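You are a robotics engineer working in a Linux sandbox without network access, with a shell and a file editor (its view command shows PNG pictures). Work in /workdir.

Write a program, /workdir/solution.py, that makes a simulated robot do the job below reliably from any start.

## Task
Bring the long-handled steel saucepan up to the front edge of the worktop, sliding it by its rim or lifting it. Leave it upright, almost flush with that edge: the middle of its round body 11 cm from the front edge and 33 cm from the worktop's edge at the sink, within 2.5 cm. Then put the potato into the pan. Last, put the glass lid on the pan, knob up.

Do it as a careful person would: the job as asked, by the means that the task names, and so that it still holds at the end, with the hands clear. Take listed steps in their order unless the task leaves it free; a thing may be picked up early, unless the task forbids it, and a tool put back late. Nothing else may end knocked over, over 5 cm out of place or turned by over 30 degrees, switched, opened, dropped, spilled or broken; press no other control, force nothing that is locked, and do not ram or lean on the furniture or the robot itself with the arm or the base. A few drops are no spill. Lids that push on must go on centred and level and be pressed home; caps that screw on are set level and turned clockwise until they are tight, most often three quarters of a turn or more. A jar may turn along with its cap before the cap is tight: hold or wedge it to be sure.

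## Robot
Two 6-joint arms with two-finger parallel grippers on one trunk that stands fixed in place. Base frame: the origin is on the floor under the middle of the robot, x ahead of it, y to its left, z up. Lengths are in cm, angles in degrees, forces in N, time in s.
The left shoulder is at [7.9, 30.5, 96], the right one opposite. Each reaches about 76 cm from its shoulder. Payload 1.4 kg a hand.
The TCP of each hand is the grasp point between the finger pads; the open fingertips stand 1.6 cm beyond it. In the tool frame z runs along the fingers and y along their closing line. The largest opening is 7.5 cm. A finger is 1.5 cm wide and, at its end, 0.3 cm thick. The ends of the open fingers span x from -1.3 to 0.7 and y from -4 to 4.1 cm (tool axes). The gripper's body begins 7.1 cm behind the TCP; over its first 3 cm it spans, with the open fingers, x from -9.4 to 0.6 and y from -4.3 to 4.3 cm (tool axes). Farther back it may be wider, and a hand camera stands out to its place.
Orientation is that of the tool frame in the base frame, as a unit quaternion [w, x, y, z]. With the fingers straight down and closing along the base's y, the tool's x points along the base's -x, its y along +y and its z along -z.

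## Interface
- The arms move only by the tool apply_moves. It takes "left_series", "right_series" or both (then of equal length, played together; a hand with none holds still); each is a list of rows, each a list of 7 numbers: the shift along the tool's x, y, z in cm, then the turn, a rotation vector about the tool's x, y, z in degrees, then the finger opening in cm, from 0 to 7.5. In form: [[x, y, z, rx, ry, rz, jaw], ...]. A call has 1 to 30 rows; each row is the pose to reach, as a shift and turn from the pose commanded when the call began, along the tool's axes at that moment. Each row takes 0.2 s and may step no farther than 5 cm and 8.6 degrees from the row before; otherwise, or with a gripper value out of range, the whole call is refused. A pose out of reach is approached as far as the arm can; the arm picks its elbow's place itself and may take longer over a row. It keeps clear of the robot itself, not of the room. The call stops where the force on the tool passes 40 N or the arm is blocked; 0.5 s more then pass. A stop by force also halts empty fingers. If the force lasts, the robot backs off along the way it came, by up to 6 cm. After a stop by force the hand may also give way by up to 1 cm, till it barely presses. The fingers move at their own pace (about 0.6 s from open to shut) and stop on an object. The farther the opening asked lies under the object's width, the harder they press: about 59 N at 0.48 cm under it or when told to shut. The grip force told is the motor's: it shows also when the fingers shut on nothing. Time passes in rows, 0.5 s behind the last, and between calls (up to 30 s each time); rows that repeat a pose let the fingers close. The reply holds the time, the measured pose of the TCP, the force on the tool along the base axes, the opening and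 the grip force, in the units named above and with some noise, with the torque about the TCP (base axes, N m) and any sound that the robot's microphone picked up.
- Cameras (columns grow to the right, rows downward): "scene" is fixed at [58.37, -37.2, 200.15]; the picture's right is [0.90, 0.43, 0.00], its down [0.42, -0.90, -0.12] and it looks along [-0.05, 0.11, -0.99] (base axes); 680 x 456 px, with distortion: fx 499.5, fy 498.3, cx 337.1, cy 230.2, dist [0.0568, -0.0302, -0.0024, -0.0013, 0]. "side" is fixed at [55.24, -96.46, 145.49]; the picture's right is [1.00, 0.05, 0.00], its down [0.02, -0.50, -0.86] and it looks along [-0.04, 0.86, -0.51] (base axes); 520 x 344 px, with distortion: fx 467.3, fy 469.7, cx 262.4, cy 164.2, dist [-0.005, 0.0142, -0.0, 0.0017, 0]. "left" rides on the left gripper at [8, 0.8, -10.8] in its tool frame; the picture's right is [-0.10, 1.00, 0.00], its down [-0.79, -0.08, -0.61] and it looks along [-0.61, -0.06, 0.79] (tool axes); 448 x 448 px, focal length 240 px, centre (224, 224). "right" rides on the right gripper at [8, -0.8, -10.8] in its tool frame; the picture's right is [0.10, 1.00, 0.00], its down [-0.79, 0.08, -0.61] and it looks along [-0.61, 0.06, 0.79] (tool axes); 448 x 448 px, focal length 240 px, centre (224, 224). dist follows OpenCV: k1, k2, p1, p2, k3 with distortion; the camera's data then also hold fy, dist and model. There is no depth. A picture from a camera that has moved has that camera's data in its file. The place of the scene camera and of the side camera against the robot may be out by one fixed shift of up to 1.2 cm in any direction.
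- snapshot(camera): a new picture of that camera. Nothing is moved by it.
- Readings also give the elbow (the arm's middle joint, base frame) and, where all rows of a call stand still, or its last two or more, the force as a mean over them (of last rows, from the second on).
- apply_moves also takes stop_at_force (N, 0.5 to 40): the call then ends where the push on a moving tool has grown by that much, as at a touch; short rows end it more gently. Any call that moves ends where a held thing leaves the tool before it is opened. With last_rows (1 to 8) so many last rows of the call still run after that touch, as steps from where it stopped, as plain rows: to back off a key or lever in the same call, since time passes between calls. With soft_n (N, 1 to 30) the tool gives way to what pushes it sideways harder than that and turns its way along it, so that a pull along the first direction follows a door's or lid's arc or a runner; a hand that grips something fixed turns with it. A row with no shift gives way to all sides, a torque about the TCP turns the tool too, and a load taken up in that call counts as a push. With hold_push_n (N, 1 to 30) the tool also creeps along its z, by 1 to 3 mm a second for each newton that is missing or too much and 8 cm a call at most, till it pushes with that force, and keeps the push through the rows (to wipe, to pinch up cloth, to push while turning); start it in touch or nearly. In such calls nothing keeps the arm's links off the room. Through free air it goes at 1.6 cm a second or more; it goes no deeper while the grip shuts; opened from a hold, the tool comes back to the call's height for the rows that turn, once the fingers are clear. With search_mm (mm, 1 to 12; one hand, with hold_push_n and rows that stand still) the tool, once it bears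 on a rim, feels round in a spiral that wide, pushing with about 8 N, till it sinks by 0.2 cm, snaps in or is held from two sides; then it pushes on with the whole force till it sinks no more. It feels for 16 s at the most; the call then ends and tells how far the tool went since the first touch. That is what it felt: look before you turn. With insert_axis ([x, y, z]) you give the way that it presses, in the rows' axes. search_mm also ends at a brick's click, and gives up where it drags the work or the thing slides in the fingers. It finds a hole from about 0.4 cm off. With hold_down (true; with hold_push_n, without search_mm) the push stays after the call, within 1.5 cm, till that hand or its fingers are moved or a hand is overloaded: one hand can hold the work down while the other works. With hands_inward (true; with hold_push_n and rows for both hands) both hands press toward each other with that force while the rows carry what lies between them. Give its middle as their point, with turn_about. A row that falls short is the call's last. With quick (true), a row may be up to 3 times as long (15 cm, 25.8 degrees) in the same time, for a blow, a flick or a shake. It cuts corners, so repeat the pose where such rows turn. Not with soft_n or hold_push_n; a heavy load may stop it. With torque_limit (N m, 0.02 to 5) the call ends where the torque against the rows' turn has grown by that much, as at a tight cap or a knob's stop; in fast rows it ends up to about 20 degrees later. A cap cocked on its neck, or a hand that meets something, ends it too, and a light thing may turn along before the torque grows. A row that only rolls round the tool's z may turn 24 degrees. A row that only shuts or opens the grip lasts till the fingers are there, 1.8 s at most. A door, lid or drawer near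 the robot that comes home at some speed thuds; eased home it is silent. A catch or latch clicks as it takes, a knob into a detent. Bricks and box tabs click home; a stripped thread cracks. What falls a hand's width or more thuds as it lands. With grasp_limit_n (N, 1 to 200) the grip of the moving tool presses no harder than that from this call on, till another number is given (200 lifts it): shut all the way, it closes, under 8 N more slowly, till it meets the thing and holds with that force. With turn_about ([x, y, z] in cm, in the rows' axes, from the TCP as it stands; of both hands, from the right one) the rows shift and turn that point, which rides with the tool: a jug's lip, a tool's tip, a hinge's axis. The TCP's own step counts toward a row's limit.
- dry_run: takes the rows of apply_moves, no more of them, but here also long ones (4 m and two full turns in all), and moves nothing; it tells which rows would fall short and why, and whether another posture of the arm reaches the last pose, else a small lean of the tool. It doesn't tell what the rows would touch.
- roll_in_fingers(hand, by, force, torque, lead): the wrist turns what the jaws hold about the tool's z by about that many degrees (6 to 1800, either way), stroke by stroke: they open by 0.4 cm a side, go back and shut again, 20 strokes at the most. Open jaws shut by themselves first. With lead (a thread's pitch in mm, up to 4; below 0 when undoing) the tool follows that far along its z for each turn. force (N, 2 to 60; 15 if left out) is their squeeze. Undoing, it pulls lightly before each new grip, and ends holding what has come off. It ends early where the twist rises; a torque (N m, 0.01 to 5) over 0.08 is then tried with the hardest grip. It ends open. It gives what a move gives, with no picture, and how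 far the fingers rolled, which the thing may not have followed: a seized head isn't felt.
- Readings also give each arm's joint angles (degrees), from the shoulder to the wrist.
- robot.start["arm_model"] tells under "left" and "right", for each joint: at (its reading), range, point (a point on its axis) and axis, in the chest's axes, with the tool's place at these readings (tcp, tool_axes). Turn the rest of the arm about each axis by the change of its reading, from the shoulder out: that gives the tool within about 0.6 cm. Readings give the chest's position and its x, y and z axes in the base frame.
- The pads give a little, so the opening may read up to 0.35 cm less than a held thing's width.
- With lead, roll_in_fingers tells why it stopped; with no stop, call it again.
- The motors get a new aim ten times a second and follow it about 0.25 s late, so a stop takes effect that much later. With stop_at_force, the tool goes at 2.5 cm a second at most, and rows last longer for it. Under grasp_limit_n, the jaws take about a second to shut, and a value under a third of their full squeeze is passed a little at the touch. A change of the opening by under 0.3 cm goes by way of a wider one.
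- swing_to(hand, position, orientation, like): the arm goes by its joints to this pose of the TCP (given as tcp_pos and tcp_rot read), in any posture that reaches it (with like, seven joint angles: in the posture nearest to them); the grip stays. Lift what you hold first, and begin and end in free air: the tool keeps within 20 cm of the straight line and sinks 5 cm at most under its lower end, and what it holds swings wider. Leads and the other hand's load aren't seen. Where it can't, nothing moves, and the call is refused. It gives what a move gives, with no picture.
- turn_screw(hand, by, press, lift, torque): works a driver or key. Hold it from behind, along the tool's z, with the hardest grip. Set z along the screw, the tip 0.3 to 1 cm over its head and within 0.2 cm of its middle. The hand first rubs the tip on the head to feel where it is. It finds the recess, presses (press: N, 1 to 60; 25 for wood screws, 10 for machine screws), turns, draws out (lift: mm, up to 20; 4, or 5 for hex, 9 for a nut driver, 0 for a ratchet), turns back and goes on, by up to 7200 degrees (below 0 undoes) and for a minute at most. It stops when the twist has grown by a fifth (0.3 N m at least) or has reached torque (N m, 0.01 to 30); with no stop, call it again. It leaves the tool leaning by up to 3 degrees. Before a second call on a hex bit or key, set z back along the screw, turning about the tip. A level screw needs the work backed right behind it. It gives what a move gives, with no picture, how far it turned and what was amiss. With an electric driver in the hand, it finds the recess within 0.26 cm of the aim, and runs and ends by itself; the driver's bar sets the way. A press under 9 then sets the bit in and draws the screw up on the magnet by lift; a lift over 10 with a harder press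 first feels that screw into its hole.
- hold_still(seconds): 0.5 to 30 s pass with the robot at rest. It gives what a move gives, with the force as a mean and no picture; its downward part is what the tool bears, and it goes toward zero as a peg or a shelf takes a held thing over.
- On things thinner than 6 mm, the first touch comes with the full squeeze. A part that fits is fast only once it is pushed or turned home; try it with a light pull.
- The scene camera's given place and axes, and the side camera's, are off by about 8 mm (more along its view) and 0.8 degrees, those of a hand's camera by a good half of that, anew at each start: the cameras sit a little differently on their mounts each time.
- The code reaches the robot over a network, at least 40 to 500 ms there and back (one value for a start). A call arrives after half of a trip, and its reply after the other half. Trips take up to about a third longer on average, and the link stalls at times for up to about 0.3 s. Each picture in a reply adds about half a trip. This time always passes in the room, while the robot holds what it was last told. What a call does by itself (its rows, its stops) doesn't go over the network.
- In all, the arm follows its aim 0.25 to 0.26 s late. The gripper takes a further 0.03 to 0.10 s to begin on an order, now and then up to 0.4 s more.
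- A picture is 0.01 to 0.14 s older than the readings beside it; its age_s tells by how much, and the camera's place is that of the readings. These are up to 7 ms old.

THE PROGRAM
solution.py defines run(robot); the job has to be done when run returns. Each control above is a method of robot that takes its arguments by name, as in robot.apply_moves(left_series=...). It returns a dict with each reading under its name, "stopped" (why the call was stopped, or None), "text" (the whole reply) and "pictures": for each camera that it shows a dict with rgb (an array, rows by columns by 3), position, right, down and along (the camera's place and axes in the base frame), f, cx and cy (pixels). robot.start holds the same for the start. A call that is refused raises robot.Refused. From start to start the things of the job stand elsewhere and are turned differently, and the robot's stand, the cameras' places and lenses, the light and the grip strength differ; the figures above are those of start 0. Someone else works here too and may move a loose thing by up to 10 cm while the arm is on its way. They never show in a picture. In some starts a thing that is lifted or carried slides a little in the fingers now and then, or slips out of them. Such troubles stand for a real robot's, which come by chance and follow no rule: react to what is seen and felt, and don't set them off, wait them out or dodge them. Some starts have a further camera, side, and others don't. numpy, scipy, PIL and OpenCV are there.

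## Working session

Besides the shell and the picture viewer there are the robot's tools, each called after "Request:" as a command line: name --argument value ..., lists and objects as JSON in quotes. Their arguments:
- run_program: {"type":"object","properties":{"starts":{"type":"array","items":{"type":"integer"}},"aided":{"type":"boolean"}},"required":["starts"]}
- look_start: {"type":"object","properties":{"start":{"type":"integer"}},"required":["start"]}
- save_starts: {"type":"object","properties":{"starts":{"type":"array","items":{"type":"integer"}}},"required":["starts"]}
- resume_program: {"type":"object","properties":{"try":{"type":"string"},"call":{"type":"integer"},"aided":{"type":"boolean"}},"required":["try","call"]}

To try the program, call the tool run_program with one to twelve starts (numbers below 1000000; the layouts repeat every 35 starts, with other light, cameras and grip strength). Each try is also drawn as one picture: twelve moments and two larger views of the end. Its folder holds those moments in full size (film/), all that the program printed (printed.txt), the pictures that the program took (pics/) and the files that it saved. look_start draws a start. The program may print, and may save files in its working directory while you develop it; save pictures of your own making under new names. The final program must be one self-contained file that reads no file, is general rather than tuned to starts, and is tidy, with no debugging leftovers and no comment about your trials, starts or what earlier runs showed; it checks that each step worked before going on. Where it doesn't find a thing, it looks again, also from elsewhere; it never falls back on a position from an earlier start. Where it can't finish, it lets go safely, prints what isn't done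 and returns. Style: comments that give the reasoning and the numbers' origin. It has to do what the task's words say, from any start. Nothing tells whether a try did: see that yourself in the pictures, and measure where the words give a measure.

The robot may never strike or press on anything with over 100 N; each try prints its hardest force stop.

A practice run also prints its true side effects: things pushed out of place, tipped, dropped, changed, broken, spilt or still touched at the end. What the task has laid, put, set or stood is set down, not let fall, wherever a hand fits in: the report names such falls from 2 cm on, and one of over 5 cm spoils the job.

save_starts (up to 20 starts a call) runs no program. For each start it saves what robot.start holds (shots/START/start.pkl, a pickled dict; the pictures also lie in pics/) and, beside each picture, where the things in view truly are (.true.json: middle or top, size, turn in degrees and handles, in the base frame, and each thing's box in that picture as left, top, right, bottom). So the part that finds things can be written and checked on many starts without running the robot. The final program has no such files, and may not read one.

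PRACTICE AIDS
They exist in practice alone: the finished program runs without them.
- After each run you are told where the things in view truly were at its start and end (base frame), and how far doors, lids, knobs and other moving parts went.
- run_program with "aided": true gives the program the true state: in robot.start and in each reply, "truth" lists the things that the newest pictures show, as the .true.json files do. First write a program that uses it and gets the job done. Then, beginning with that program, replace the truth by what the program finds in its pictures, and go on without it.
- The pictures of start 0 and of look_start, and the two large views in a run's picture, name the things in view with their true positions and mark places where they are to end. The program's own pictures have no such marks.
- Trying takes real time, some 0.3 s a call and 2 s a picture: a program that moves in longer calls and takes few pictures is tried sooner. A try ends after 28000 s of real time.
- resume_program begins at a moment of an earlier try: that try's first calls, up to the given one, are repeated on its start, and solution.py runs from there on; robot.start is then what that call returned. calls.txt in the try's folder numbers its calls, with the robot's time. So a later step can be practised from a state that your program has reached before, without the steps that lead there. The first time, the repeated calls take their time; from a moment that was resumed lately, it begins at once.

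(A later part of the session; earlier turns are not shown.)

```bash
cd /workdir; cp solution.py dev/bak3/solution_pre030.py; sed -n 1,520p solution.py
```

```text
"""Slide the saucepan to the worktop's front edge, put the potato in it and put the lid on.

The fixed scene camera tells where things lie against the worktop's edges. It is good to
2 or 3 cm against the robot, so every grip and every set-down is aimed with the hand's own
camera. After each step the arms move out of view and a new look decides the next step; a
slip, or a thing that someone has moved, thus simply leads to the step that mends it.

Lengths are in cm and angles in degrees, in the base frame unless said otherwise.
"""
import itertools
from collections import namedtuple

import cv2
import numpy as np
from scipy.spatial.transform import Rotation

# Sizes of the things, as measured on them.
TOP = 90.0                  # height of the worktop
RIM_Z = TOP + 9.4           # the pan's rim
FLOOR_Z = TOP + 0.5         # the pan's inner floor
PAN_R, WALL_R = 8.9, 8.4    # the pan's flared rim and its wall
HANDLE_END = 25.5           # from the middle of the pan's body
LID_R = 9.0
KNOB_H = 5.2                # middle of the knob's head over the lid's foot
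SEAT_DEPTH = 0.75           # a seated lid's foot lies this far under the rim
POTATO = np.array([9.1, 6.6, 5.3])

# The task's place for the pan: from the front edge and from the edge at the sink.
FROM_FRONT, FROM_SINK = 11.0, 33.0

OPEN = 7.5                          # the fingers' largest opening
CAMERA = np.array([8, 0, -10.8])    # a hand's camera, in the tool frame
UP = np.array([0.0, 0.0, 1.0])


class Setback(Exception):
    """A step did not work out; the hands can still get clear and try again."""


# ---------------------------------------------------------------- geometry

def unit(heading):
    return np.array([np.cos(np.radians(heading)), np.sin(np.radians(heading)), 0.0])


def bearing(v):
    return np.degrees(np.arctan2(v[1], v[0]))


def wrap(angle):
    return (angle + 180) % 360 - 180


def at(p, z):
    return np.array([p[0], p[1], z], float)


def length(v):
    return np.linalg.norm(v, axis=-1)


def apart(a, b):
    """Distance as seen from above."""
    return length((a - b)[..., :2])


def turn(vector):
    return Rotation.from_rotvec(vector, degrees=True).as_matrix()


def turn_vector(matrix):
    return Rotation.from_matrix(matrix).as_rotvec(degrees=True)


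def turn_onto(a, b):
    """The least turn that takes the direction a to the direction b."""
    return Rotation.align_vectors([b], [a])[0].as_matrix()


def angle_between(a, b):
    return np.degrees(np.arctan2(length(np.cross(a, b)), a @ b))


def tool(heading, tilt, roll=0):
    """Tool axes with the fingers tilted from straight down toward a heading."""
    return Rotation.from_euler("ZYZ", [heading, 180 - tilt, -roll], degrees=True).as_matrix()


def to_segment(points, a, b):
    t = np.clip((points - a) @ (b - a) / max((b - a) @ (b - a), 1e-9), 0, 1)
    return length(points - a - np.multiply.outer(t, b - a))


def grid(xs, ys):
    return np.array([(x, y, 0) for x in xs for y in ys], float)


def around(point, reach):
    """A level square of places to search."""
    steps = np.arange(-reach, reach + 0.1, 0.5)
    return point + grid(steps, steps)


# ---------------------------------------------------------------- pictures

Fit = namedtuple("Fit", "point axes score", defaults=[np.eye(3), 0])

# The least scores that count as found in a hand's picture. A thing in full view scores
# 0.4 to 0.7, a pan half hidden by the fingers or their load 0.25 to 0.4, chance edges under 0.15.
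IN_VIEW, HALF_HIDDEN = 0.25, 0.18


class View:
    """A picture with its camera. Pixels are complex numbers: column + row * 1j.

    A hand's picture has a pivot, the TCP: the readings are nearly right there, but the hand
    is truly turned some degrees about it.
    """

    def __init__(self, picture, pivot=None):
        self.rgb = np.asarray(picture["rgb"], np.float32)
        self.eye = np.array(picture["position"], float)
        self.axes = np.array([picture["right"], picture["down"], picture["along"]], float)
        self.lens = np.array([[picture["f"], 0, picture["cx"] - 0.5],
                              [0, picture.get("fy", picture["f"]), picture["cy"] - 0.5],
                              [0, 0, 1]])
        self.dist = np.array(picture.get("dist", np.zeros(5)), float)
        self.pivot = pivot
        self.blurs = (1.5, 0.7) if pivot is None else (6, 3, 1.5, 0.7)

        # Edges as squared complex gradients, which drops their sign: steel is now lighter,
        # now darker than what lies behind it. Only what stands out from the gradients
        # round it counts, so that a faint sharp edge outweighs a strong soft shadow.
        log = cv2.GaussianBlur(np.log(self.rgb + 25), (0, 0), 0.6)
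        square = (((cv2.Scharr(log, -1, 1, 0) + 1j * cv2.Scharr(log, -1, 0, 1)) / 32) ** 2).mean(2)
        size = np.abs(square).astype(np.float32) + 1e-9
        nearby = cv2.GaussianBlur(size, (0, 0), 1.5)
        grain = 0.012 ** 2
        self.sharp = square / size * np.maximum(size - nearby, 0) / (nearby + grain)
        self.fields = {}

    def project(self, points):
        local = (points - self.eye) @ self.axes.T
        depth = np.maximum(local[..., 2], 0.1)
        x, y = local[..., 0] / depth, local[..., 1] / depth
        if self.dist.any():
            k1, k2, p1, p2, k3 = self.dist
            r = np.minimum(x * x + y * y, 1.5)    # the polynomial folds back outside the picture
            gain = 1 + r * (k1 + r * (k2 + r * k3))
            x, y = (x * gain + 2 * p1 * x * y + p2 * (r + 2 * x * x),
                    y * gain + p1 * (r + 2 * y * y) + 2 * p2 * x * y)
        return self.lens[0, 0] * x + self.lens[0, 2] + 1j * (self.lens[1, 1] * y + self.lens[1, 2])

    def sample(self, image, points):
        """The image's values at a 2-D array of points; NaN outside the picture."""
        px = self.project(points).astype(np.complex64)
        return cv2.remap(image, px.real.copy(), px.imag.copy(), cv2.INTER_LINEAR,
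                         borderValue=(np.nan,) * 4)

    def erase(self, outline, found):
        """Forget the edges of a thing, so that they aren't taken for those of another."""
        rows = outline((self.eye - found.point) @ found.axes)
        ends = (self.project((rows[:, :3] + d * rows[:, 3:]) @ found.axes.T + found.point)
                for d in (-0.6, 0.6))
        keep = np.ones(self.sharp.shape, np.uint8)
        for a, b in zip(*ends):
            cv2.line(keep, (round(a.real), round(a.imag)), (round(b.real), round(b.imag)), 0, 7)
        self.sharp, self.fields = self.sharp * keep, {}

    def support(self, points, tangents, blur):
        """About 1 where an edge runs along the tangent within blur pixels, about 0 elsewhere."""
        if blur not in self.fields:
            planes = np.dstack([self.sharp.real, self.sharp.imag]).astype(np.float32)
            planes = cv2.GaussianBlur(planes, (0, 0), blur) * np.float32(1.25 * np.hypot(blur, 0.7))
            planes = cv2.resize(planes, None, fx=3, fy=3, interpolation=cv2.INTER_CUBIC)
            field = planes[..., 0] + 1j * planes[..., 1]
            field[[0, -1]] = field[:, [0, -1]] = 0
            self.fields[blur] = field / np.maximum(1, np.abs(field) / 1.2)
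        field = self.fields[blur]
        px = self.project(points)
        along = self.project(points + 0.05 * tangents) - px
        columns = np.clip(3 * px.real + 1.5, 0, field.shape[1] - 1).astype(int)
        rows = np.clip(3 * px.imag + 1.5, 0, field.shape[0] - 1).astype(int)
        return -(field[rows, columns] * np.conj(along) / (along + 1e-9)).real


# An outline gives the edges that a thing shows to an eye, as rows of point and tangent,
# all in the thing's own frame. Radii and heights were measured in close-up pictures.

def hoop(eye, radius, z, count, part="all", tube=0.0):
    """A level circle, or with tube the silhouette of a rounded one."""
    a = np.arange(count) * 2 * np.pi / count
    points = np.c_[radius * np.cos(a), radius * np.sin(a), np.full(count, z)]
    tangents = np.c_[-np.sin(a), np.cos(a), np.zeros(count)]
    sight = eye - points
    outward = np.cross(tangents, sight)
    rows = np.c_[points + tube * outward / length(outward)[:, None], tangents]
    near = (sight * points)[:, :2].sum(1) > 0
    through_rim = length((points - sight * z / max(eye[2] - z, 0.1))[:, :2]) < PAN_R - 0.15
    return rows[{"all": slice(None), "near": near, "far": ~near, "inside": through_rim}[part]]


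def pan_outline(eye):
    """Rim, floor, foot and the wall's two flanks; the origin is the middle of the rim."""
    half = np.arccos(min(8.49 / length(eye[:2]), 1))
    sides = np.radians(bearing(eye)) + np.array([-half, half] if half else [])
    flanks = [[8.49 * np.cos(a), 8.49 * np.sin(a), z, 0, 0, 1] for a in sides for z in range(-8, -1)]
    return np.vstack([hoop(eye, 8.85, -0.05, 64), hoop(eye, 8.33, -0.62, 48, "inside"),
                      hoop(eye, 8.11, -8.89, 40, "inside"), hoop(eye, 8.04, -9.21, 32, "near"),
                      np.reshape(flanks, (-1, 6))])


def lid_outline(eye):
    """Steel ring, stem and knob; the origin is the middle of the lid's foot."""
    return np.vstack([hoop(eye, 9.0, 0.75, 48, "near"), hoop(eye, 8.95, 1.12, 48),
                      hoop(eye, 8.22, 1.38, 48), hoop(eye, 7.9, 1.08, 48, "far"),
                      hoop(eye, 1.15, 3.17, 16, "near"), hoop(eye, 1.42, KNOB_H, 32, tube=0.62)])


def finger_outline(_eye):
    """The silhouette of the fully open fingers, in the tool frame."""
    corners = np.array([(-3.6, 3.77, -3), (-0.5, 3.77, 1.65), (0.6, 3.77, 1.65), (0.6, 4.09, 1.65),
                        (0.6, 4.4, -0.25), (0.6, 4.98, -2), (0.6, 6.24, -5)])
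    rows = []
    for a, b in zip(corners, corners[1:]):
        count = int(np.clip(length(b - a) / 0.3, 2, 10))
        rows += [[*(a + (b - a) * (i + 0.5) / count), *(b - a) / length(b - a)] for i in range(count)]
    return np.vstack([rows, np.array(rows) * [1, -1, 1, 1, -1, 1]])


def fit(view, outline, guess, spread, tilt, axes=np.eye(3), seed=0):
    """Lay an outline on the picture's edges, by differential evolution from coarse to fine.

    spread (cm) and tilt (degrees) are the standard deviations of the guess.
    """
    rng = np.random.default_rng(seed)
    lever = np.zeros(3) if view.pivot is None else guess - view.pivot

    def poses(genes):
        turns = genes[:, 3:] * tilt
        points = guess + genes[:, :3] * spread + np.cross(np.radians(turns), lever)
        return points, turn(turns * [1, 1, 0]) @ axes

    def rate(genes, rows, blur):
        points, frames = poses(genes)
        # Seen edge-on, hoops shrink to a line that any straight edge would bear out. No
        # camera is brought within 3 cm of their plane, so such poses don't count.
        height = abs(((view.eye - points) * frames[..., 2]).sum(1))
        frames = frames.transpose(0, 2, 1)
        support = view.support(rows[:, :3] @ frames + points[:, None], rows[:, 3:] @ frames, blur)
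        return support.mean(1) * np.clip(height - 2.5, 0, 1) - 0.003 * (genes ** 2).sum(1)

    size = 40 if view.pivot is None else 100
    genes = rng.normal(size=(25 * size, 6))
    best = Fit(guess, axes)
    for blur in view.blurs:
        rows = outline((view.eye - best.point) @ best.axes)
        scores = rate(genes, rows, blur)
        keep = np.argsort(-scores)[:size]
        genes, scores = genes[keep], scores[keep]
        for _ in range(25):
            a, b = rng.integers(size, size=(2, size))
            leaders = np.argsort(-scores)[rng.integers(size // 5, size=size)]
            step = rng.uniform(0.3, 1, (size, 1)) * (genes[leaders] - genes + genes[a] - genes[b])
            young = genes + step + rng.normal(size=genes.shape) * 0.003 * blur
            young_scores = rate(young, rows, blur)
            better = young_scores > scores
            genes[better], scores[better] = young[better], young_scores[better]
        points, frames = poses(genes)
        best = Fit(points[scores.argmax()], frames[scores.argmax()], scores.max())
    return best


def search(view, outline, places, axes=np.eye(3)):
    """Fits of a thing at the four most likely of these places, the best first."""
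    rows = outline((view.eye - places.mean(0)) @ axes)[::2]
    points, tangents = rows[:, :3] @ axes.T, rows[:, 3:] @ axes.T
    scores = view.support(points + places[:, None], tangents, view.blurs[0]).mean(1)
    spread, tilt = ([0.7, 0.7, 0], 0) if view.pivot is None else (1.5, 3)
    fits = []
    for _ in range(4):
        place = places[scores.argmax()]
        scores[apart(places, place) < 3] = -1
        fits.append(fit(view, outline, place, spread, tilt, axes))
    return sorted(fits, key=lambda found: -found.score)


def locate(view, outline, guess, reach=0, least=IN_VIEW):
    """Fit a thing at a guess in a hand's picture, else within reach of it; None if it isn't there.

    Neighbouring hoops can be mistaken for each other, so the best of three fits is taken,
    from tight to loose.
    """
    fits = [fit(view, outline, guess.point, spread, 3 * spread, guess.axes, seed)
            for seed, spread in enumerate((0.4, 0.7, 1.2))]
    if reach and max(found.score for found in fits) < 0.4:
        fits += search(view, outline, around(guess.point, reach), guess.axes)
    best = max(fits, key=lambda found: found.score)
    return best if best.score > least else None


def levelled(view, found, axis=UP):
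    """Where a thing with a known axis truly is, and the turn that the hand's readings lack."""
    error = turn_onto(found.axes[:, 2], axis)
    pivot = found.point if view.pivot is None else view.pivot
    return pivot + error @ (found.point - pivot), error


def expected(view, point, error):
    """The reverse: how a level thing at this point appears to a hand with that error."""
    return Fit(view.pivot + (point - view.pivot) @ error, error.T)


def propped(pan, heading):
    """A lid that falls half on the pan slides off till its flange hooks on the rim.

    It then spans 17.2 cm from the worktop to the rim, 9.4 cm higher: a slope of 33 degrees.
    """
    foot = 15.5 * unit(heading) - 5.1 * UP
    return Fit(pan.point + pan.axes @ foot, pan.axes @ turn(33 * unit(heading + 90)))


def find_propped_lid(view, pan):
    def rate(lid):
        rows = lid_outline((view.eye - lid.point) @ lid.axes)
        points, tangents = rows[:, :3] @ lid.axes.T, rows[:, 3:] @ lid.axes.T
        return view.support(points + lid.point, tangents, view.blurs[0]).mean()

    guess = max((propped(pan, heading) for heading in range(0, 360, 3)), key=rate)
    return fit(view, lid_outline, guess.point, 0.5, 2, guess.axes)


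def find_pan_and_lid(view, places, may_touch):
    """Fits of the pan and the lid over these places on the worktop, each or None.

    Each fits the other's outline about two thirds as well as its own, so they are chosen
    as a pair: side by side, or, if they may touch, the lid propped against the pan or on it.
    """
    pans = [pan for pan in search(view, pan_outline, places + (RIM_Z - TOP) * UP) if pan.score > 0.2]
    lids = [lid for lid in search(view, lid_outline, places) if lid.score > 0.27]
    pairs = [(pan, lid) for pan in pans for lid in lids if apart(pan.point, lid.point) > 15]
    if may_touch and pans:
        lid = find_propped_lid(view, pans[0])
        if lid.score > 0.27:
            pairs.append((pans[0], lid))
    if may_touch and pans and not pairs:
        lid = search(view, lid_outline, around(pans[0].point - SEAT_DEPTH * UP, 7))[0]
        if lid.score > max([0.83 * pans[0].score] + [other.score for other in lids]):
            pairs = [(pans[0], lid)]
    pairs = pairs or [(pan, None) for pan in pans] + [(None, lid) for lid in lids] + [(None, None)]
    return max(pairs, key=lambda pair: sum(found.score for found in pair if found))


def find_handle(view, pan):
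    """Heading of the handle: where two edges about 2 cm apart run straight out from the rim."""
    shape = np.array([(r, side, -1.0) for r in np.arange(11, 24.5, 0.5) for side in (-0.9, 0.9)])
    headings = np.arange(-180, 180)
    frames = (pan.axes @ turn(np.outer(headings, UP))).transpose(0, 2, 1)
    return headings[view.support(shape @ frames + pan.point, frames[:, :1], 1.5).mean(1).argmax()]


def find_corner(view):
    """Where the front edge meets the line of the sink's edge, and the worktop's heading.

    Both are straight steps from the pale worktop to something with little blue in it: the
    wooden floor, the dark sink. The pale side must be 4 cm wide, which rules out the
    dishwasher's handle, and about as pale as the worktop, which rules out the colander.
    """
    blue = np.log(view.rgb[..., 2] + 25)
    ahead = view.sample(blue, grid(range(45, 80, 2), range(-40, 60, 2))[None] + TOP * UP)
    blue = np.maximum(blue, np.nanpercentile(ahead, 70) - 0.7)

    def steps(origin, inward, offsets, along, span):
        points = origin + offsets[:, None, None] * inward + span[None, :, None] * along
        dark, *pale = (view.sample(blue, points + d * inward) for d in (-0.3, 0.3, 1.5, 2.8, 4))
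        return np.tanh(np.nan_to_num(np.min(pale, axis=0) - dark).clip(0) / 0.5).mean(1)

    xs, ys, origin = np.arange(15, 60, 0.2), np.arange(-80, 30, 0.2), TOP * UP
    fronts = {heading: steps(origin, unit(heading), xs, unit(heading + 90), np.arange(-70, 70))
              for heading in np.arange(-5, 5.1, 0.25)}
    heading = max(fronts, key=lambda h: fronts[h].max())
    origin = origin + xs[fronts[heading].argmax()] * unit(heading)
    sink = steps(origin, unit(heading + 90), ys, unit(heading), np.arange(9, 44, 0.5))
    if fronts[heading].max() < 0.1 or sink.max() < 0.15:
        return None
    # Checked against measured distances, the steps in the picture lie this far off the edges.
    return origin + ys[sink.argmax()] * unit(heading + 90) - [0.45, -0.6, 0], heading


def find_potato(view, places):
    """The potato's middle and heading, if one of the places shows a brown patch of its size."""
    log = np.log(cv2.GaussianBlur(view.rgb, (0, 0), 0.8) + 8)
    pale = (log.min(2) >= np.percentile(log.min(2), 70)) & (view.rgb.max(2) < 250)
    log -= np.median(log[pale], axis=0) if pale.any() else 0    # the worktop is the white card
    red, green, blue = log.transpose(2, 0, 1)
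    yellow = (red + green) / 2 - blue
    brown = np.clip(yellow, 0, 0.45) * (abs(red - green - 0.3) < 0.3)    # not red, not green

    def discs(middles, radii, count):
        """Circles round each middle, square to the line of sight."""
        sight = (middles - view.eye) / length(middles - view.eye)[:, None]
        u = np.cross(view.axes[1], sight)
        u /= length(u)[:, None]
        a = np.arange(count)[:, None] * 2 * np.pi / count
        spokes = u[:, None] * np.cos(a) + np.cross(sight, u)[:, None] * np.sin(a)
        return [middles[:, None] + radius * spokes for radius in radii]

    inner, outer = (view.sample(brown, disc) for disc in discs(places, (1.9, 5.7), 16))
    contrast = np.nan_to_num(inner).mean(1) - np.nan_to_num(outer, nan=0.3).mean(1)
    if contrast.max() < 0.14:
        return None
    middle = places[contrast.argmax()]

    # The outline is the closed path round the middle along which yellow falls and blue
    # rises most, found by dynamic programming over three laps.
    radii = np.arange(1.8, 6.2, 0.06)
    jump = 0.012 * np.subtract.outer(radii, radii) ** 2 / 0.06 ** 2
    for _ in range(2):
        points = np.concatenate(discs(middle[None], radii, 72)).transpose(1, 0, 2)
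        change = np.gradient(view.sample(blue - 2 * yellow, points), axis=1)
        gain = np.tanh(np.nan_to_num(change) / 0.3)
        total, trail = np.zeros(len(radii)), []
        for spoke in np.tile(gain, (3, 1)):
            trail.append((total - jump).argmax(1))
            total = (total - jump).max(1) + spoke
        path = [total.argmax()]
        for back in trail[:0:-1]:
            path.append(back[path[-1]])
        border = points[np.arange(72), path[::-1][72:144]]
        wedges = length(np.cross(border - middle, np.roll(border, 1, 0) - middle))
        ray = np.average(border + np.roll(border, 1, 0) + middle, 0, wedges) / 3 - view.eye
        middle = view.eye + ray * (middle[2] - view.eye[2]) / ray[2]
    if not 22 < wedges.sum() / 2 < 62:    # it shows 27 cm2 end on and 50 cm2 from above
        return None

    # Seen aslant, its height stretches the outline away from the camera; take that out.
    rays = border - view.eye
    flat = (rays[:, :2] / rays[:, 2:] * (middle[2] - view.eye[2])).astype(np.float32)
    m = cv2.moments(flat)
    slant = complex(*ray[:2]) / ray[2] * POTATO[2] / 4
    heading = np.angle(complex(m["mu20"] - m["mu02"], 2 * m["mu11"]) / m["m00"] - slant ** 2, True) / 2
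    return middle, heading


# ---------------------------------------------------------------- arms

# What a hand carries: its radius, the least opening that means it is still there, the grip
# as it was taken (TCP and tool axes, with the thing standing on the worktop) and, for the
# lid, its axis in the tool frame.
Load = namedtuple("Load", "name radius least_width point axes axis", defaults=[None])

TRAVEL_Z = TOP + 19    # hand and hand camera pass over the covered pan at this height


class Arm:
    def __init__(self, robot, side):
        self.robot, self.side, self.readings = robot, side, robot.start
        self.jaw, self.load = OPEN, None
        self.aim = self.point, self.axes    # the commanded pose, which the soft joints trail
        self.finger_fits = []

        # The arm is a turntable, three joints in one upright plane, and a wrist that swings
        # sideways and rolls. Its sizes and limits come from the robot's own model.
        model = robot.start["arm_model"][side]
        chest = np.array(robot.start["chest position"])
        joints, last_axis = np.array(model["point"]) + chest, np.array(model["axis"][6])
        tcp, axes = np.array(model["tcp"]) + chest, np.array(model["tool_axes"]).T
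        wrist = joints[6] + last_axis * ((joints[5] - joints[6]) @ last_axis)
        self.base = at(joints[0], joints[1][2])
        self.shoulder_out = length(joints[1] - self.base)
        self.wrist = (wrist - tcp) @ axes
        self.links = length([joints[3] - joints[1], joints[4] - joints[3], wrist - joints[4]])
        used = [1, 3, 4, 5, 6]
        zeros = np.array(model["at"])[used] - self.joint_angles(tcp, axes)
        self.limits = np.array(model["range"])[used] - zeros[:, None]
        self.limits[3:] -= self.limits[3:].mean(axis=1, keepdims=True)
        self.limits[1, 0] = 20    # a straighter elbow can't correct its reach

    @property
    def point(self):
        return np.array(self.readings[self.side + "_tcp_pos"])

    @property
    def axes(self):
        return Rotation.from_quat(np.roll(self.readings[self.side + "_tcp_rot"], -1)).as_matrix()

    @property
    def width(self):
        return self.readings[self.side + "_gripper_width"]

    def toward(self, point):
        return bearing(point - self.base)

    def joint_angles(self, point, axes):
        """Shoulder, elbow and the wrist's pitch, swing and roll for a pose."""
        wrist, fingers = point + axes @ self.wrist - self.base, axes[:, 2]
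        ahead, left = unit(bearing(wrist)), unit(bearing(wrist) + 90)
        pitch = np.arctan2(fingers @ ahead, fingers[2]) % (2 * np.pi)
        upper, fore, last = self.links
        out = wrist @ ahead - self.shoulder_out - last * np.sin(pitch)
        up = wrist[2] - last * np.cos(pitch)
        cosine = (out ** 2 + up ** 2 - upper ** 2 - fore ** 2) / (2 * upper * fore)
        elbow = np.arccos(np.clip(cosine, -1, 1))
        shoulder = np.arctan2(out, up) - np.arctan2(fore * np.sin(elbow), upper + fore * np.cos(elbow))
        unrolled = ahead * np.cos(pitch) - UP * np.sin(pitch)
        return np.degrees([shoulder, elbow, pitch - shoulder - elbow,
                           np.arcsin(np.clip(fingers @ left, -1, 1)),
                           np.arctan2(axes[:, 1] @ unrolled, axes[:, 0] @ unrolled)])

    def slack(self, point, axes):
        """Degrees left to the nearest joint limit; below 0 the pose is out of reach."""
        angles = self.joint_angles(point, axes)
        return min((angles - self.limits[:, 0]).min(), (self.limits[:, 1] - angles).min())

    def leaned(self, point, axes):
        """These axes, leaned outward just enough: high or far, the hand can't point down."""
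        hinge = unit(self.toward(point) - 90)
        leans = (turn(hinge * lean) @ axes for lean in range(0, 80, 2))
        return next((lean for lean in leans if self.slack(point, lean) > 3), axes)
```

```bash
cd /workdir; sed -n 520,880p solution.py
```

```text
    def play(self, rows, aim=None, **options):
        """Every motion passes here, so a lost load or a stop is never overlooked."""
        options[self.side + "_series"] = np.array(rows, float).tolist()
        self.readings = self.robot.apply_moves(**options)
        self.aim = (self.point, self.axes) if self.readings["stopped"] else aim or self.aim
        if self.load and self.width < self.load.least_width:
            name, self.load = self.load.name, None
            raise Setback(f"the {name} slipped out of the fingers")
        if self.readings["stopped"]:
            raise Setback(self.readings["stopped"])

    def move(self, point, axes=None, step=3.0):
        """Change the commanded pose by what the measured one lacks, so sag stays made up for."""
        axes = self.axes if axes is None else axes
        roll = self.joint_angles(self.point, self.axes)[4] - self.joint_angles(point, axes)[4]
        if abs(roll) > 150:    # the shorter way round may lead through the wrist's stop
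            self.move(self.point, self.axes @ turn([0, 0, np.sign(roll) * 90]))
        shift, change = point - self.point, axes @ self.axes.T
        aim_point, aim_axes = self.aim
        lag = aim_point - self.point, self.axes.T @ aim_axes
        row = np.r_[shift @ aim_axes, turn_vector(change) @ aim_axes]
        count = max(length(row[:3]) / step, length(row[3:]) / min(7, 3 * step))
        count = int(np.clip(np.ceil(count), 1, 30))
        rows = [[*row * (i + 1) / count, self.jaw] for i in range(count)]
        self.play(rows, (aim_point + shift, change @ aim_axes))
        if "out of reach" in self.readings["text"]:    # the command then ends where the arm did
            self.aim = self.point + lag[0], self.axes @ lag[1]

    def settle(self, point, axes, step=3.0, within=0.2):
        """Go to a pose in free air, and take out what friction and load leave undone."""
        for _ in range(4):
            self.move(point, axes, step)
            askew = length(turn_vector(axes @ self.axes.T))    # 6 degrees are 1 cm at the lid's edge
            if max(length(self.point - point), askew / 6) < within:
                return
        if length(self.point - point) > within + 1:
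            raise Setback(f"the {self.side} hand does not get to its place")

    def reach_in(self, point, axes, step):
        """Go down to a pose and tell if it was reached.

        Friction leaves the hand up to 2 cm short, which the next move takes out. A hand that
        is short by more, or still is after that, has landed on something and isn't pushed on.
        """
        self.move(point, axes, step)
        for within, short in ((0.25, 3), (0.5, 1.2)):
            if length(self.point - point) > within and self.point[2] < point[2] + short:
                self.move(point, axes)
        return length(self.point - point) < 1

    def rise(self, z):
        if z > self.point[2] + 1:
            self.move(at(self.point, z), self.leaned(at(self.point, z), self.axes))

    def travel(self, point, axes):
        """With an empty hand: up, across and down."""
        above = at(point, max(TRAVEL_Z, point[2]))
        self.rise(TRAVEL_Z)
        self.move(above, self.leaned(above, axes))
        self.settle(point, self.leaned(point, axes), within=0.5)

    def grip(self, force):
        self.jaw = 0
        self.play([[0] * 7] * 4, grasp_limit_n=force)
        return self.width

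    def release(self, opening=OPEN):
        self.jaw, self.load = opening, None
        self.play([[0] * 6 + [opening]] * 3)

    def park(self):
        """Up and out to the robot's side, where the arm hides nothing from the scene camera."""
        heading = 55 if self.side == "left" else -55
        place = at(self.base + 30 * unit(heading), TRAVEL_Z)
        if length(self.point - place) > 3:
            self.rise(TOP + 11)
            self.rise(TRAVEL_Z)
            self.jaw = OPEN
            self.move(place, tool(heading, 35))
            self.aim = self.point, self.axes

    def look(self):
        """A view from the hand's camera, put right on its mount by where it sees the fingers."""
        view = View(self.robot.snapshot(camera=self.side)["pictures"][self.side], self.point)
        if self.width > OPEN - 0.15 and len(self.finger_fits) < 3:
            found = fit(view, finger_outline, self.point, 0.4, 0.3, self.axes)
            self.finger_fits.append((found.score, *(found.point - self.point) @ self.axes))
        score, *offset = max(self.finger_fits, default=(0, 0, 0, 0))
        if score > 0.35:
            view.eye -= self.axes @ offset
        return view


# ---------------------------------------------------------------- choosing grips
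#
# Each planner tries a range of poses. Their merit rises with the slack in the joints and
# the hand's clearance, up to what the arm's errors call for, and falls with the hand's tilt.

PINCH_DEPTH = 1.4    # the TCP under the rim: past its flare, on the straight wall


class Things(namedtuple("Things", "goal pan handle potato potato_heading lid lid_axes")):
    """pan is the middle of its rim, potato its middle, lid the middle of its foot."""

    @property
    def filled(self):
        return apart(self.potato, self.pan) < WALL_R

    @property
    def covered(self):
        return self.lid[2] > RIM_Z - 2

    @property
    def knob(self):
        return self.lid + KNOB_H * self.lid_axes[:, 2]

    def in_pans_way(self, point, radius):
        return to_segment(point[..., :2], self.pan[:2], self.goal[:2]) < PAN_R + radius

    def potato_to_handle(self):
        end = self.pan + HANDLE_END * unit(self.handle)
        return to_segment(self.potato[:2], self.pan[:2], end[:2])


def clearance(point, axes, jaw, things, touching=None):
    """The least gap between the hand, taken as a set of balls, and what it is not to touch."""
    h = jaw / 2
    sides = [(-0.3, h + 0.2, 1, 0.6), (-0.6, h + 0.4, -1, 0.8), (-0.4, h + 0.9, -3.5, 1),
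             (-2.2, h + 0.7, -3.5, 1), (-0.4, h + 1.8, -6.2, 1), (-4, h + 1.5, -6.2, 1),
             (-0.9, 2.8, -8.6, 1.5), (-4.4, 2.8, -8.6, 1.5), (-7.9, 2.8, -8.6, 1.5)]
    middle = [(-0.9, 0, -8.6, 1.5), (-7.9, 0, -8.6, 1.5), (-4.4, 0, -13, 3.5), (-4.4, 0, -18, 4.5),
              (2, 0, -11.5, 1), (4.5, 0, -11.2, 1.2), (8.3, 0, -11.2, 2.4)]    # body, wrist, camera
    balls = np.vstack([sides, np.array(sides) * [1, -1, 1, 1], middle])
    points, fingers = point + balls[:, :3] @ axes.T, balls[:, 2] > -5
    z = points[:, 2]

    def over_disc(middle, radius, top):
        return np.hypot((apart(points, middle) - radius).clip(0), (z - top).clip(0))

    wall = np.hypot(apart(points, things.pan) - 8.55, (z - RIM_Z).clip(0)) - 0.35
    along = unit(things.handle)
    gaps = [np.where(fingers, np.inf, z - TOP),
            np.where(fingers & (touching == "pan"), np.inf, wall),
            to_segment(points, things.pan + PAN_R * along - UP, things.pan + 24.5 * along - UP) - 1.2]
    if touching != "potato":
        gaps.append(over_disc(things.potato, 1.9, things.potato[2]) - POTATO[2] / 2)
    if touching != "lid":
        dome, knob = (LID_R, things.lid[2] + 2.5), (2, things.lid[2] + 5.8)
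        gaps += [over_disc(things.lid, *dome), over_disc(things.lid, *knob)]
    return (np.min(gaps, axis=0) - balls[:, 3]).min()


def best_of(options, what):
    """Options are tuples that begin with their merit."""
    if not options:
        raise Setback(f"neither arm reaches {what}")
    return max(options, key=lambda option: option[0])[1:]


def slid(things, point, axes, swing, part):
    """The pose of a hand on the pan, and the things, that part of the way to the goal."""
    turned = turn(UP * swing * part)
    pan = things.pan + at(things.goal - things.pan, 0) * part
    there = things._replace(pan=pan, handle=things.handle + swing * part)
    return pan + turned @ (point - things.pan), turned @ axes, there


def slide_margins(arm, point, axes, things):
    """Slack in the joints, with room to rise off the rim, and the hand's clearance."""
    slack = min(arm.slack(point, axes), arm.slack(point + 4 * UP, axes) + 5)
    return slack, clearance(point, axes, 5, things, "pan") if slack > 5 else 0


def plan_slide(arms, things):
    """An arm, its pinch on the rim and the pan's turn on the way; empty if it is too far off.

    Far out the hand can't point down, so it straddles the wall and is tilted along it. The
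    turn takes the handle away from the potato. A pull along the wall makes the pan swivel
    in the pinch and lag by 2 cm, so the slide should end square to the wall.
    """
    options = []
    way = at(things.goal - things.pan, 0)
    swing_cost = 0.04 if length(way) > 12 else 0.15
    for arm, side, off, tilt in itertools.product(arms, (1, -1), range(-20, 91, 10), range(10, 76, 5)):
        heading = arm.toward(things.pan) + side * off
        axes = tool(heading, tilt)
        point = things.pan + WALL_R * unit(heading + 90 * side) - PINCH_DEPTH * UP
        if slide_margins(arm, point, axes, things)[1] < 0.5:
            continue
        for handle in {np.clip(things.handle, -90, 0), *range(-90, 1, 15)}:    # over free worktop
            swing = wrap(handle - things.handle)
            stages = [slid(things, point, axes, swing, part) for part in np.linspace(0, 1, 4)]
            slack, gap = np.min([slide_margins(arm, *stage) for stage in stages], axis=0)
            if gap > 0.5:
                along_wall = abs(unit(heading + swing) @ unit(bearing(way)))
                free = 0 if things.filled else min(stages[-1][2].potato_to_handle(), 15)
                merit = (0.3 * min(slack, 20) + 3 * min(gap, 2.5) + free
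                         - 0.1 * tilt - swing_cost * abs(swing) - 8 * along_wall ** 2)
                options.append((merit, arm, point, axes, swing))
    return options and best_of(options, "the pan's rim")


def plan_draw(arm, things):
    """A pose with the half-open fingers laid over the pan's near rim, and a pull from there.

    The steeper they lie, the better they hook; they cross the rim 3 cm from their tips.
    """
    options = []
    for off, tilt in itertools.product(range(-20, 21, 10), range(50, 81, 2)):
        heading = arm.toward(things.pan) + off
        axes, pull = tool(heading, tilt), -7 * unit(heading)
        point = things.pan - WALL_R * unit(heading) - axes @ [0.65, 0, -1.4]
        gap = min(clearance(point + way, axes, 4, things._replace(pan=things.pan + way), "pan")
                  for way in (0, pull))
        slack = arm.slack(point + 2 * UP, axes)    # stretched out, the hand reads 2 cm too high
        if slack > -3 and gap > 0:
            merit = 0.3 * min(slack, 12) + min(gap, 2) - 0.2 * tilt - 0.02 * abs(off)
            options.append((merit, point, axes, pull))
    return best_of(options, "the pan's rim")


def half_height(turned):
    """Half the potato's height, with its length along the first column of turned."""
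    return length(turned[2] * POTATO) / 2


def plan_potato(arms, things, into_pan):
    """An arm, its axes for a grip across the potato, and its pose in the pan."""
    options = []
    lying = turn(UP * things.potato_heading)
    for arm in arms:
        picks, puts = [], []
        for flip, tilt, lean in itertools.product((0, 180), range(-30, 51, 5), range(-30, 31, 5)):
            axes = tool(things.potato_heading + flip, tilt) @ turn([lean, 0, 0])
            back = things.potato - 5 * axes[:, 2]
            slack = min(arm.slack(things.potato, axes), arm.slack(back, axes) + 3)
            if slack > 6:
                gap = min(clearance(p, axes, OPEN, things, "potato") for p in (things.potato, back))
                if gap > -0.3:
                    merit = 0.2 * min(slack, 15) + 3 * min(gap, 2) - 0.06 * abs(tilt) - 0.2 * abs(lean)
                    picks.append((merit, axes))
        heading = arm.toward(things.pan)
        for tilt, roll, short in itertools.product(range(0, 41, 5), range(-60, 61, 30), (0, 1, 2)):
            axes = tool(heading, tilt, roll)
            point = at(things.pan, FLOOR_Z + POTATO[2] / 2) - short * unit(heading)
            slack = arm.slack(point + UP, axes)
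            if slack > 4:
                gap = min(clearance(p, arm.leaned(p, axes), OPEN, things, "potato")
                          for p in (point, point + 3 * UP))
                askew = np.degrees(abs(axes[2, 1]))
                merit = 0.2 * min(slack, 12) + 5 * min(gap, 1.5) - 0.05 * tilt - 0.2 * askew
                puts.append((merit - 0.3 * short, -short * unit(heading), axes))
        if not into_pan:
            options += [(merit, arm, axes, None, None) for merit, axes in picks]
            continue
        for pick, put in itertools.product(picks, puts):
            on_end = half_height(put[2] @ pick[1].T @ lying) - POTATO[2] / 2
            options.append((pick[0] + put[0] - 3 * on_end, arm, pick[1], put[1], put[2]))
    return best_of(options, "the potato")


class LidAim(namedtuple("LidAim", "seat axes rim error viewpoint")):
    """The TCP's pose that seats the held lid; the rim and the hand's error as seen from a viewpoint."""

    @property
    def lookout(self):
        """From the seat back toward the camera, till it sees the whole rim through the glass."""
        way = self.axes @ CAMERA + (KNOB_H - 1) * UP
        return self.seat + at(0.45 * way, max(0.45 * way[2], 3.2))


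def plan_lid(arms, things, onto_pan):
    """An arm, and its axes in the lid's frame where that is and where it goes, equally tilted.

    Beyond a tilt of 45 degrees the camera sinks toward the lid's plane and sees it poorly.
    """
    options = []
    here, there = (things.knob, things.lid_axes), (things.pan + (KNOB_H - SEAT_DEPTH) * UP, np.eye(3))
    for arm, tilt in itertools.product(arms, range(26, 63, 2)):
        ends = []
        for point, frame in (here, there) if onto_pan else (here,):
            choices = []
            for off in range(-60, 61, 15):
                axes = tool(arm.toward(point) + off, tilt)
                slack = min(arm.slack(p, frame @ axes) for p in (point, point + 2 * UP))
                gap = clearance(point, frame @ axes, OPEN, things, "lid") if slack > 3 else 0
                if gap > 0:
                    choices.append((0.3 * min(slack, 15) + 3 * min(gap, 2.5) - 0.01 * abs(off), axes))
            ends.append(max(choices, key=lambda choice: choice[0], default=None))
        if all(ends):
            merit = ends[0][0] + ends[-1][0] - 0.1 * tilt - 0.5 * max(tilt - 45, 0)
            options.append((merit, arm, ends[0][1], ends[-1][1]))
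    return best_of(options, "the lid's knob")


# ---------------------------------------------------------------- the job

class Job:
    def __init__(self, robot):
        self.robot = robot
        self.arms = [Arm(robot, "left"), Arm(robot, "right")]
        self.corner = None          # of the worktop, with its heading, as the scene camera has it
        self.seen = None            # the things, as the scene camera has them
        self.shift = np.zeros(3)    # from there to where the hands find them
        self.leeway = 4.5           # the most that shift can be: 3 from the scene, 1.5 from a hand
        self.slides = 0
        self.brought = set()        # what was carried toward the pan, and so may be in or on it
        self.seated = False         # the lid was seen to lie level in the pan's rim

    @property
    def things(self):
        """The things, where the hands find them."""
        names = "goal", "pan", "potato", "lid"
        return self.seen._replace(**{name: getattr(self.seen, name) + self.shift for name in names})

    def on_worktop(self, places):
        """From distances to the front edge and to the sink, and heights over the worktop."""
        corner, heading = self.corner
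        return corner + places @ turn(UP * heading).T

    def arm_nearest(self, point):
        return min(self.arms, key=lambda arm: apart(arm.base, point))

    # Looking

    def views(self, found):
        """Ever more views: each with the places it can judge, and its shift against the scene's."""
        stretch = grid(np.arange(2, 52, 0.8), np.arange(0, 80, 0.8))    # from the sink to the rack
        for _ in range(2):
            view = View(self.robot.snapshot(camera="scene")["pictures"]["scene"])
            self.corner = self.corner or find_corner(view)
            if self.corner:
                yield view, self.on_worktop(stretch), 0
        if not self.corner:    # no other camera has enough of both edges in view
            raise Setback("the worktop's edges are not to be seen")

        # The hands look round. Their misread tilt spoils what they see beyond 42 cm.
        places = self.on_worktop(stretch) + self.shift
        for reach, arm in itertools.product((27, 42), self.arms):
            for heading in (-35, 0, 35):
                spot = at(arm.base + reach * unit(heading), TOP + 24)
                if apart(places, spot).min() < 20:
                    arm.travel(spot, tool(heading, 25))
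                    view = arm.look()
                    yield view, places[apart(places, view.eye) < 42], self.shift
            arm.park()
        if "pan" in found:    # its wall may have hidden the potato
            pan = found["pan"] + self.shift
            arm = self.arm_nearest(pan)
            arm.travel(at(pan - 6 * unit(arm.toward(pan)), RIM_Z + 6), tool(arm.toward(pan), 10))
            yield arm.look(), around(at(pan, TOP), 5), self.shift

    def survey(self):
        """Find all things afresh. What one view doesn't show is looked for in the next."""
        found = {}
        for view, places, shift in self.views(found):
            pan, lid = find_pan_and_lid(view, places, "lid" in self.brought)
            potato = find_potato(view, places + POTATO[2] / 2 * UP)
            if pan and "pan" not in found:
                found["pan"] = at(levelled(view, pan)[0] - shift, RIM_Z)
```

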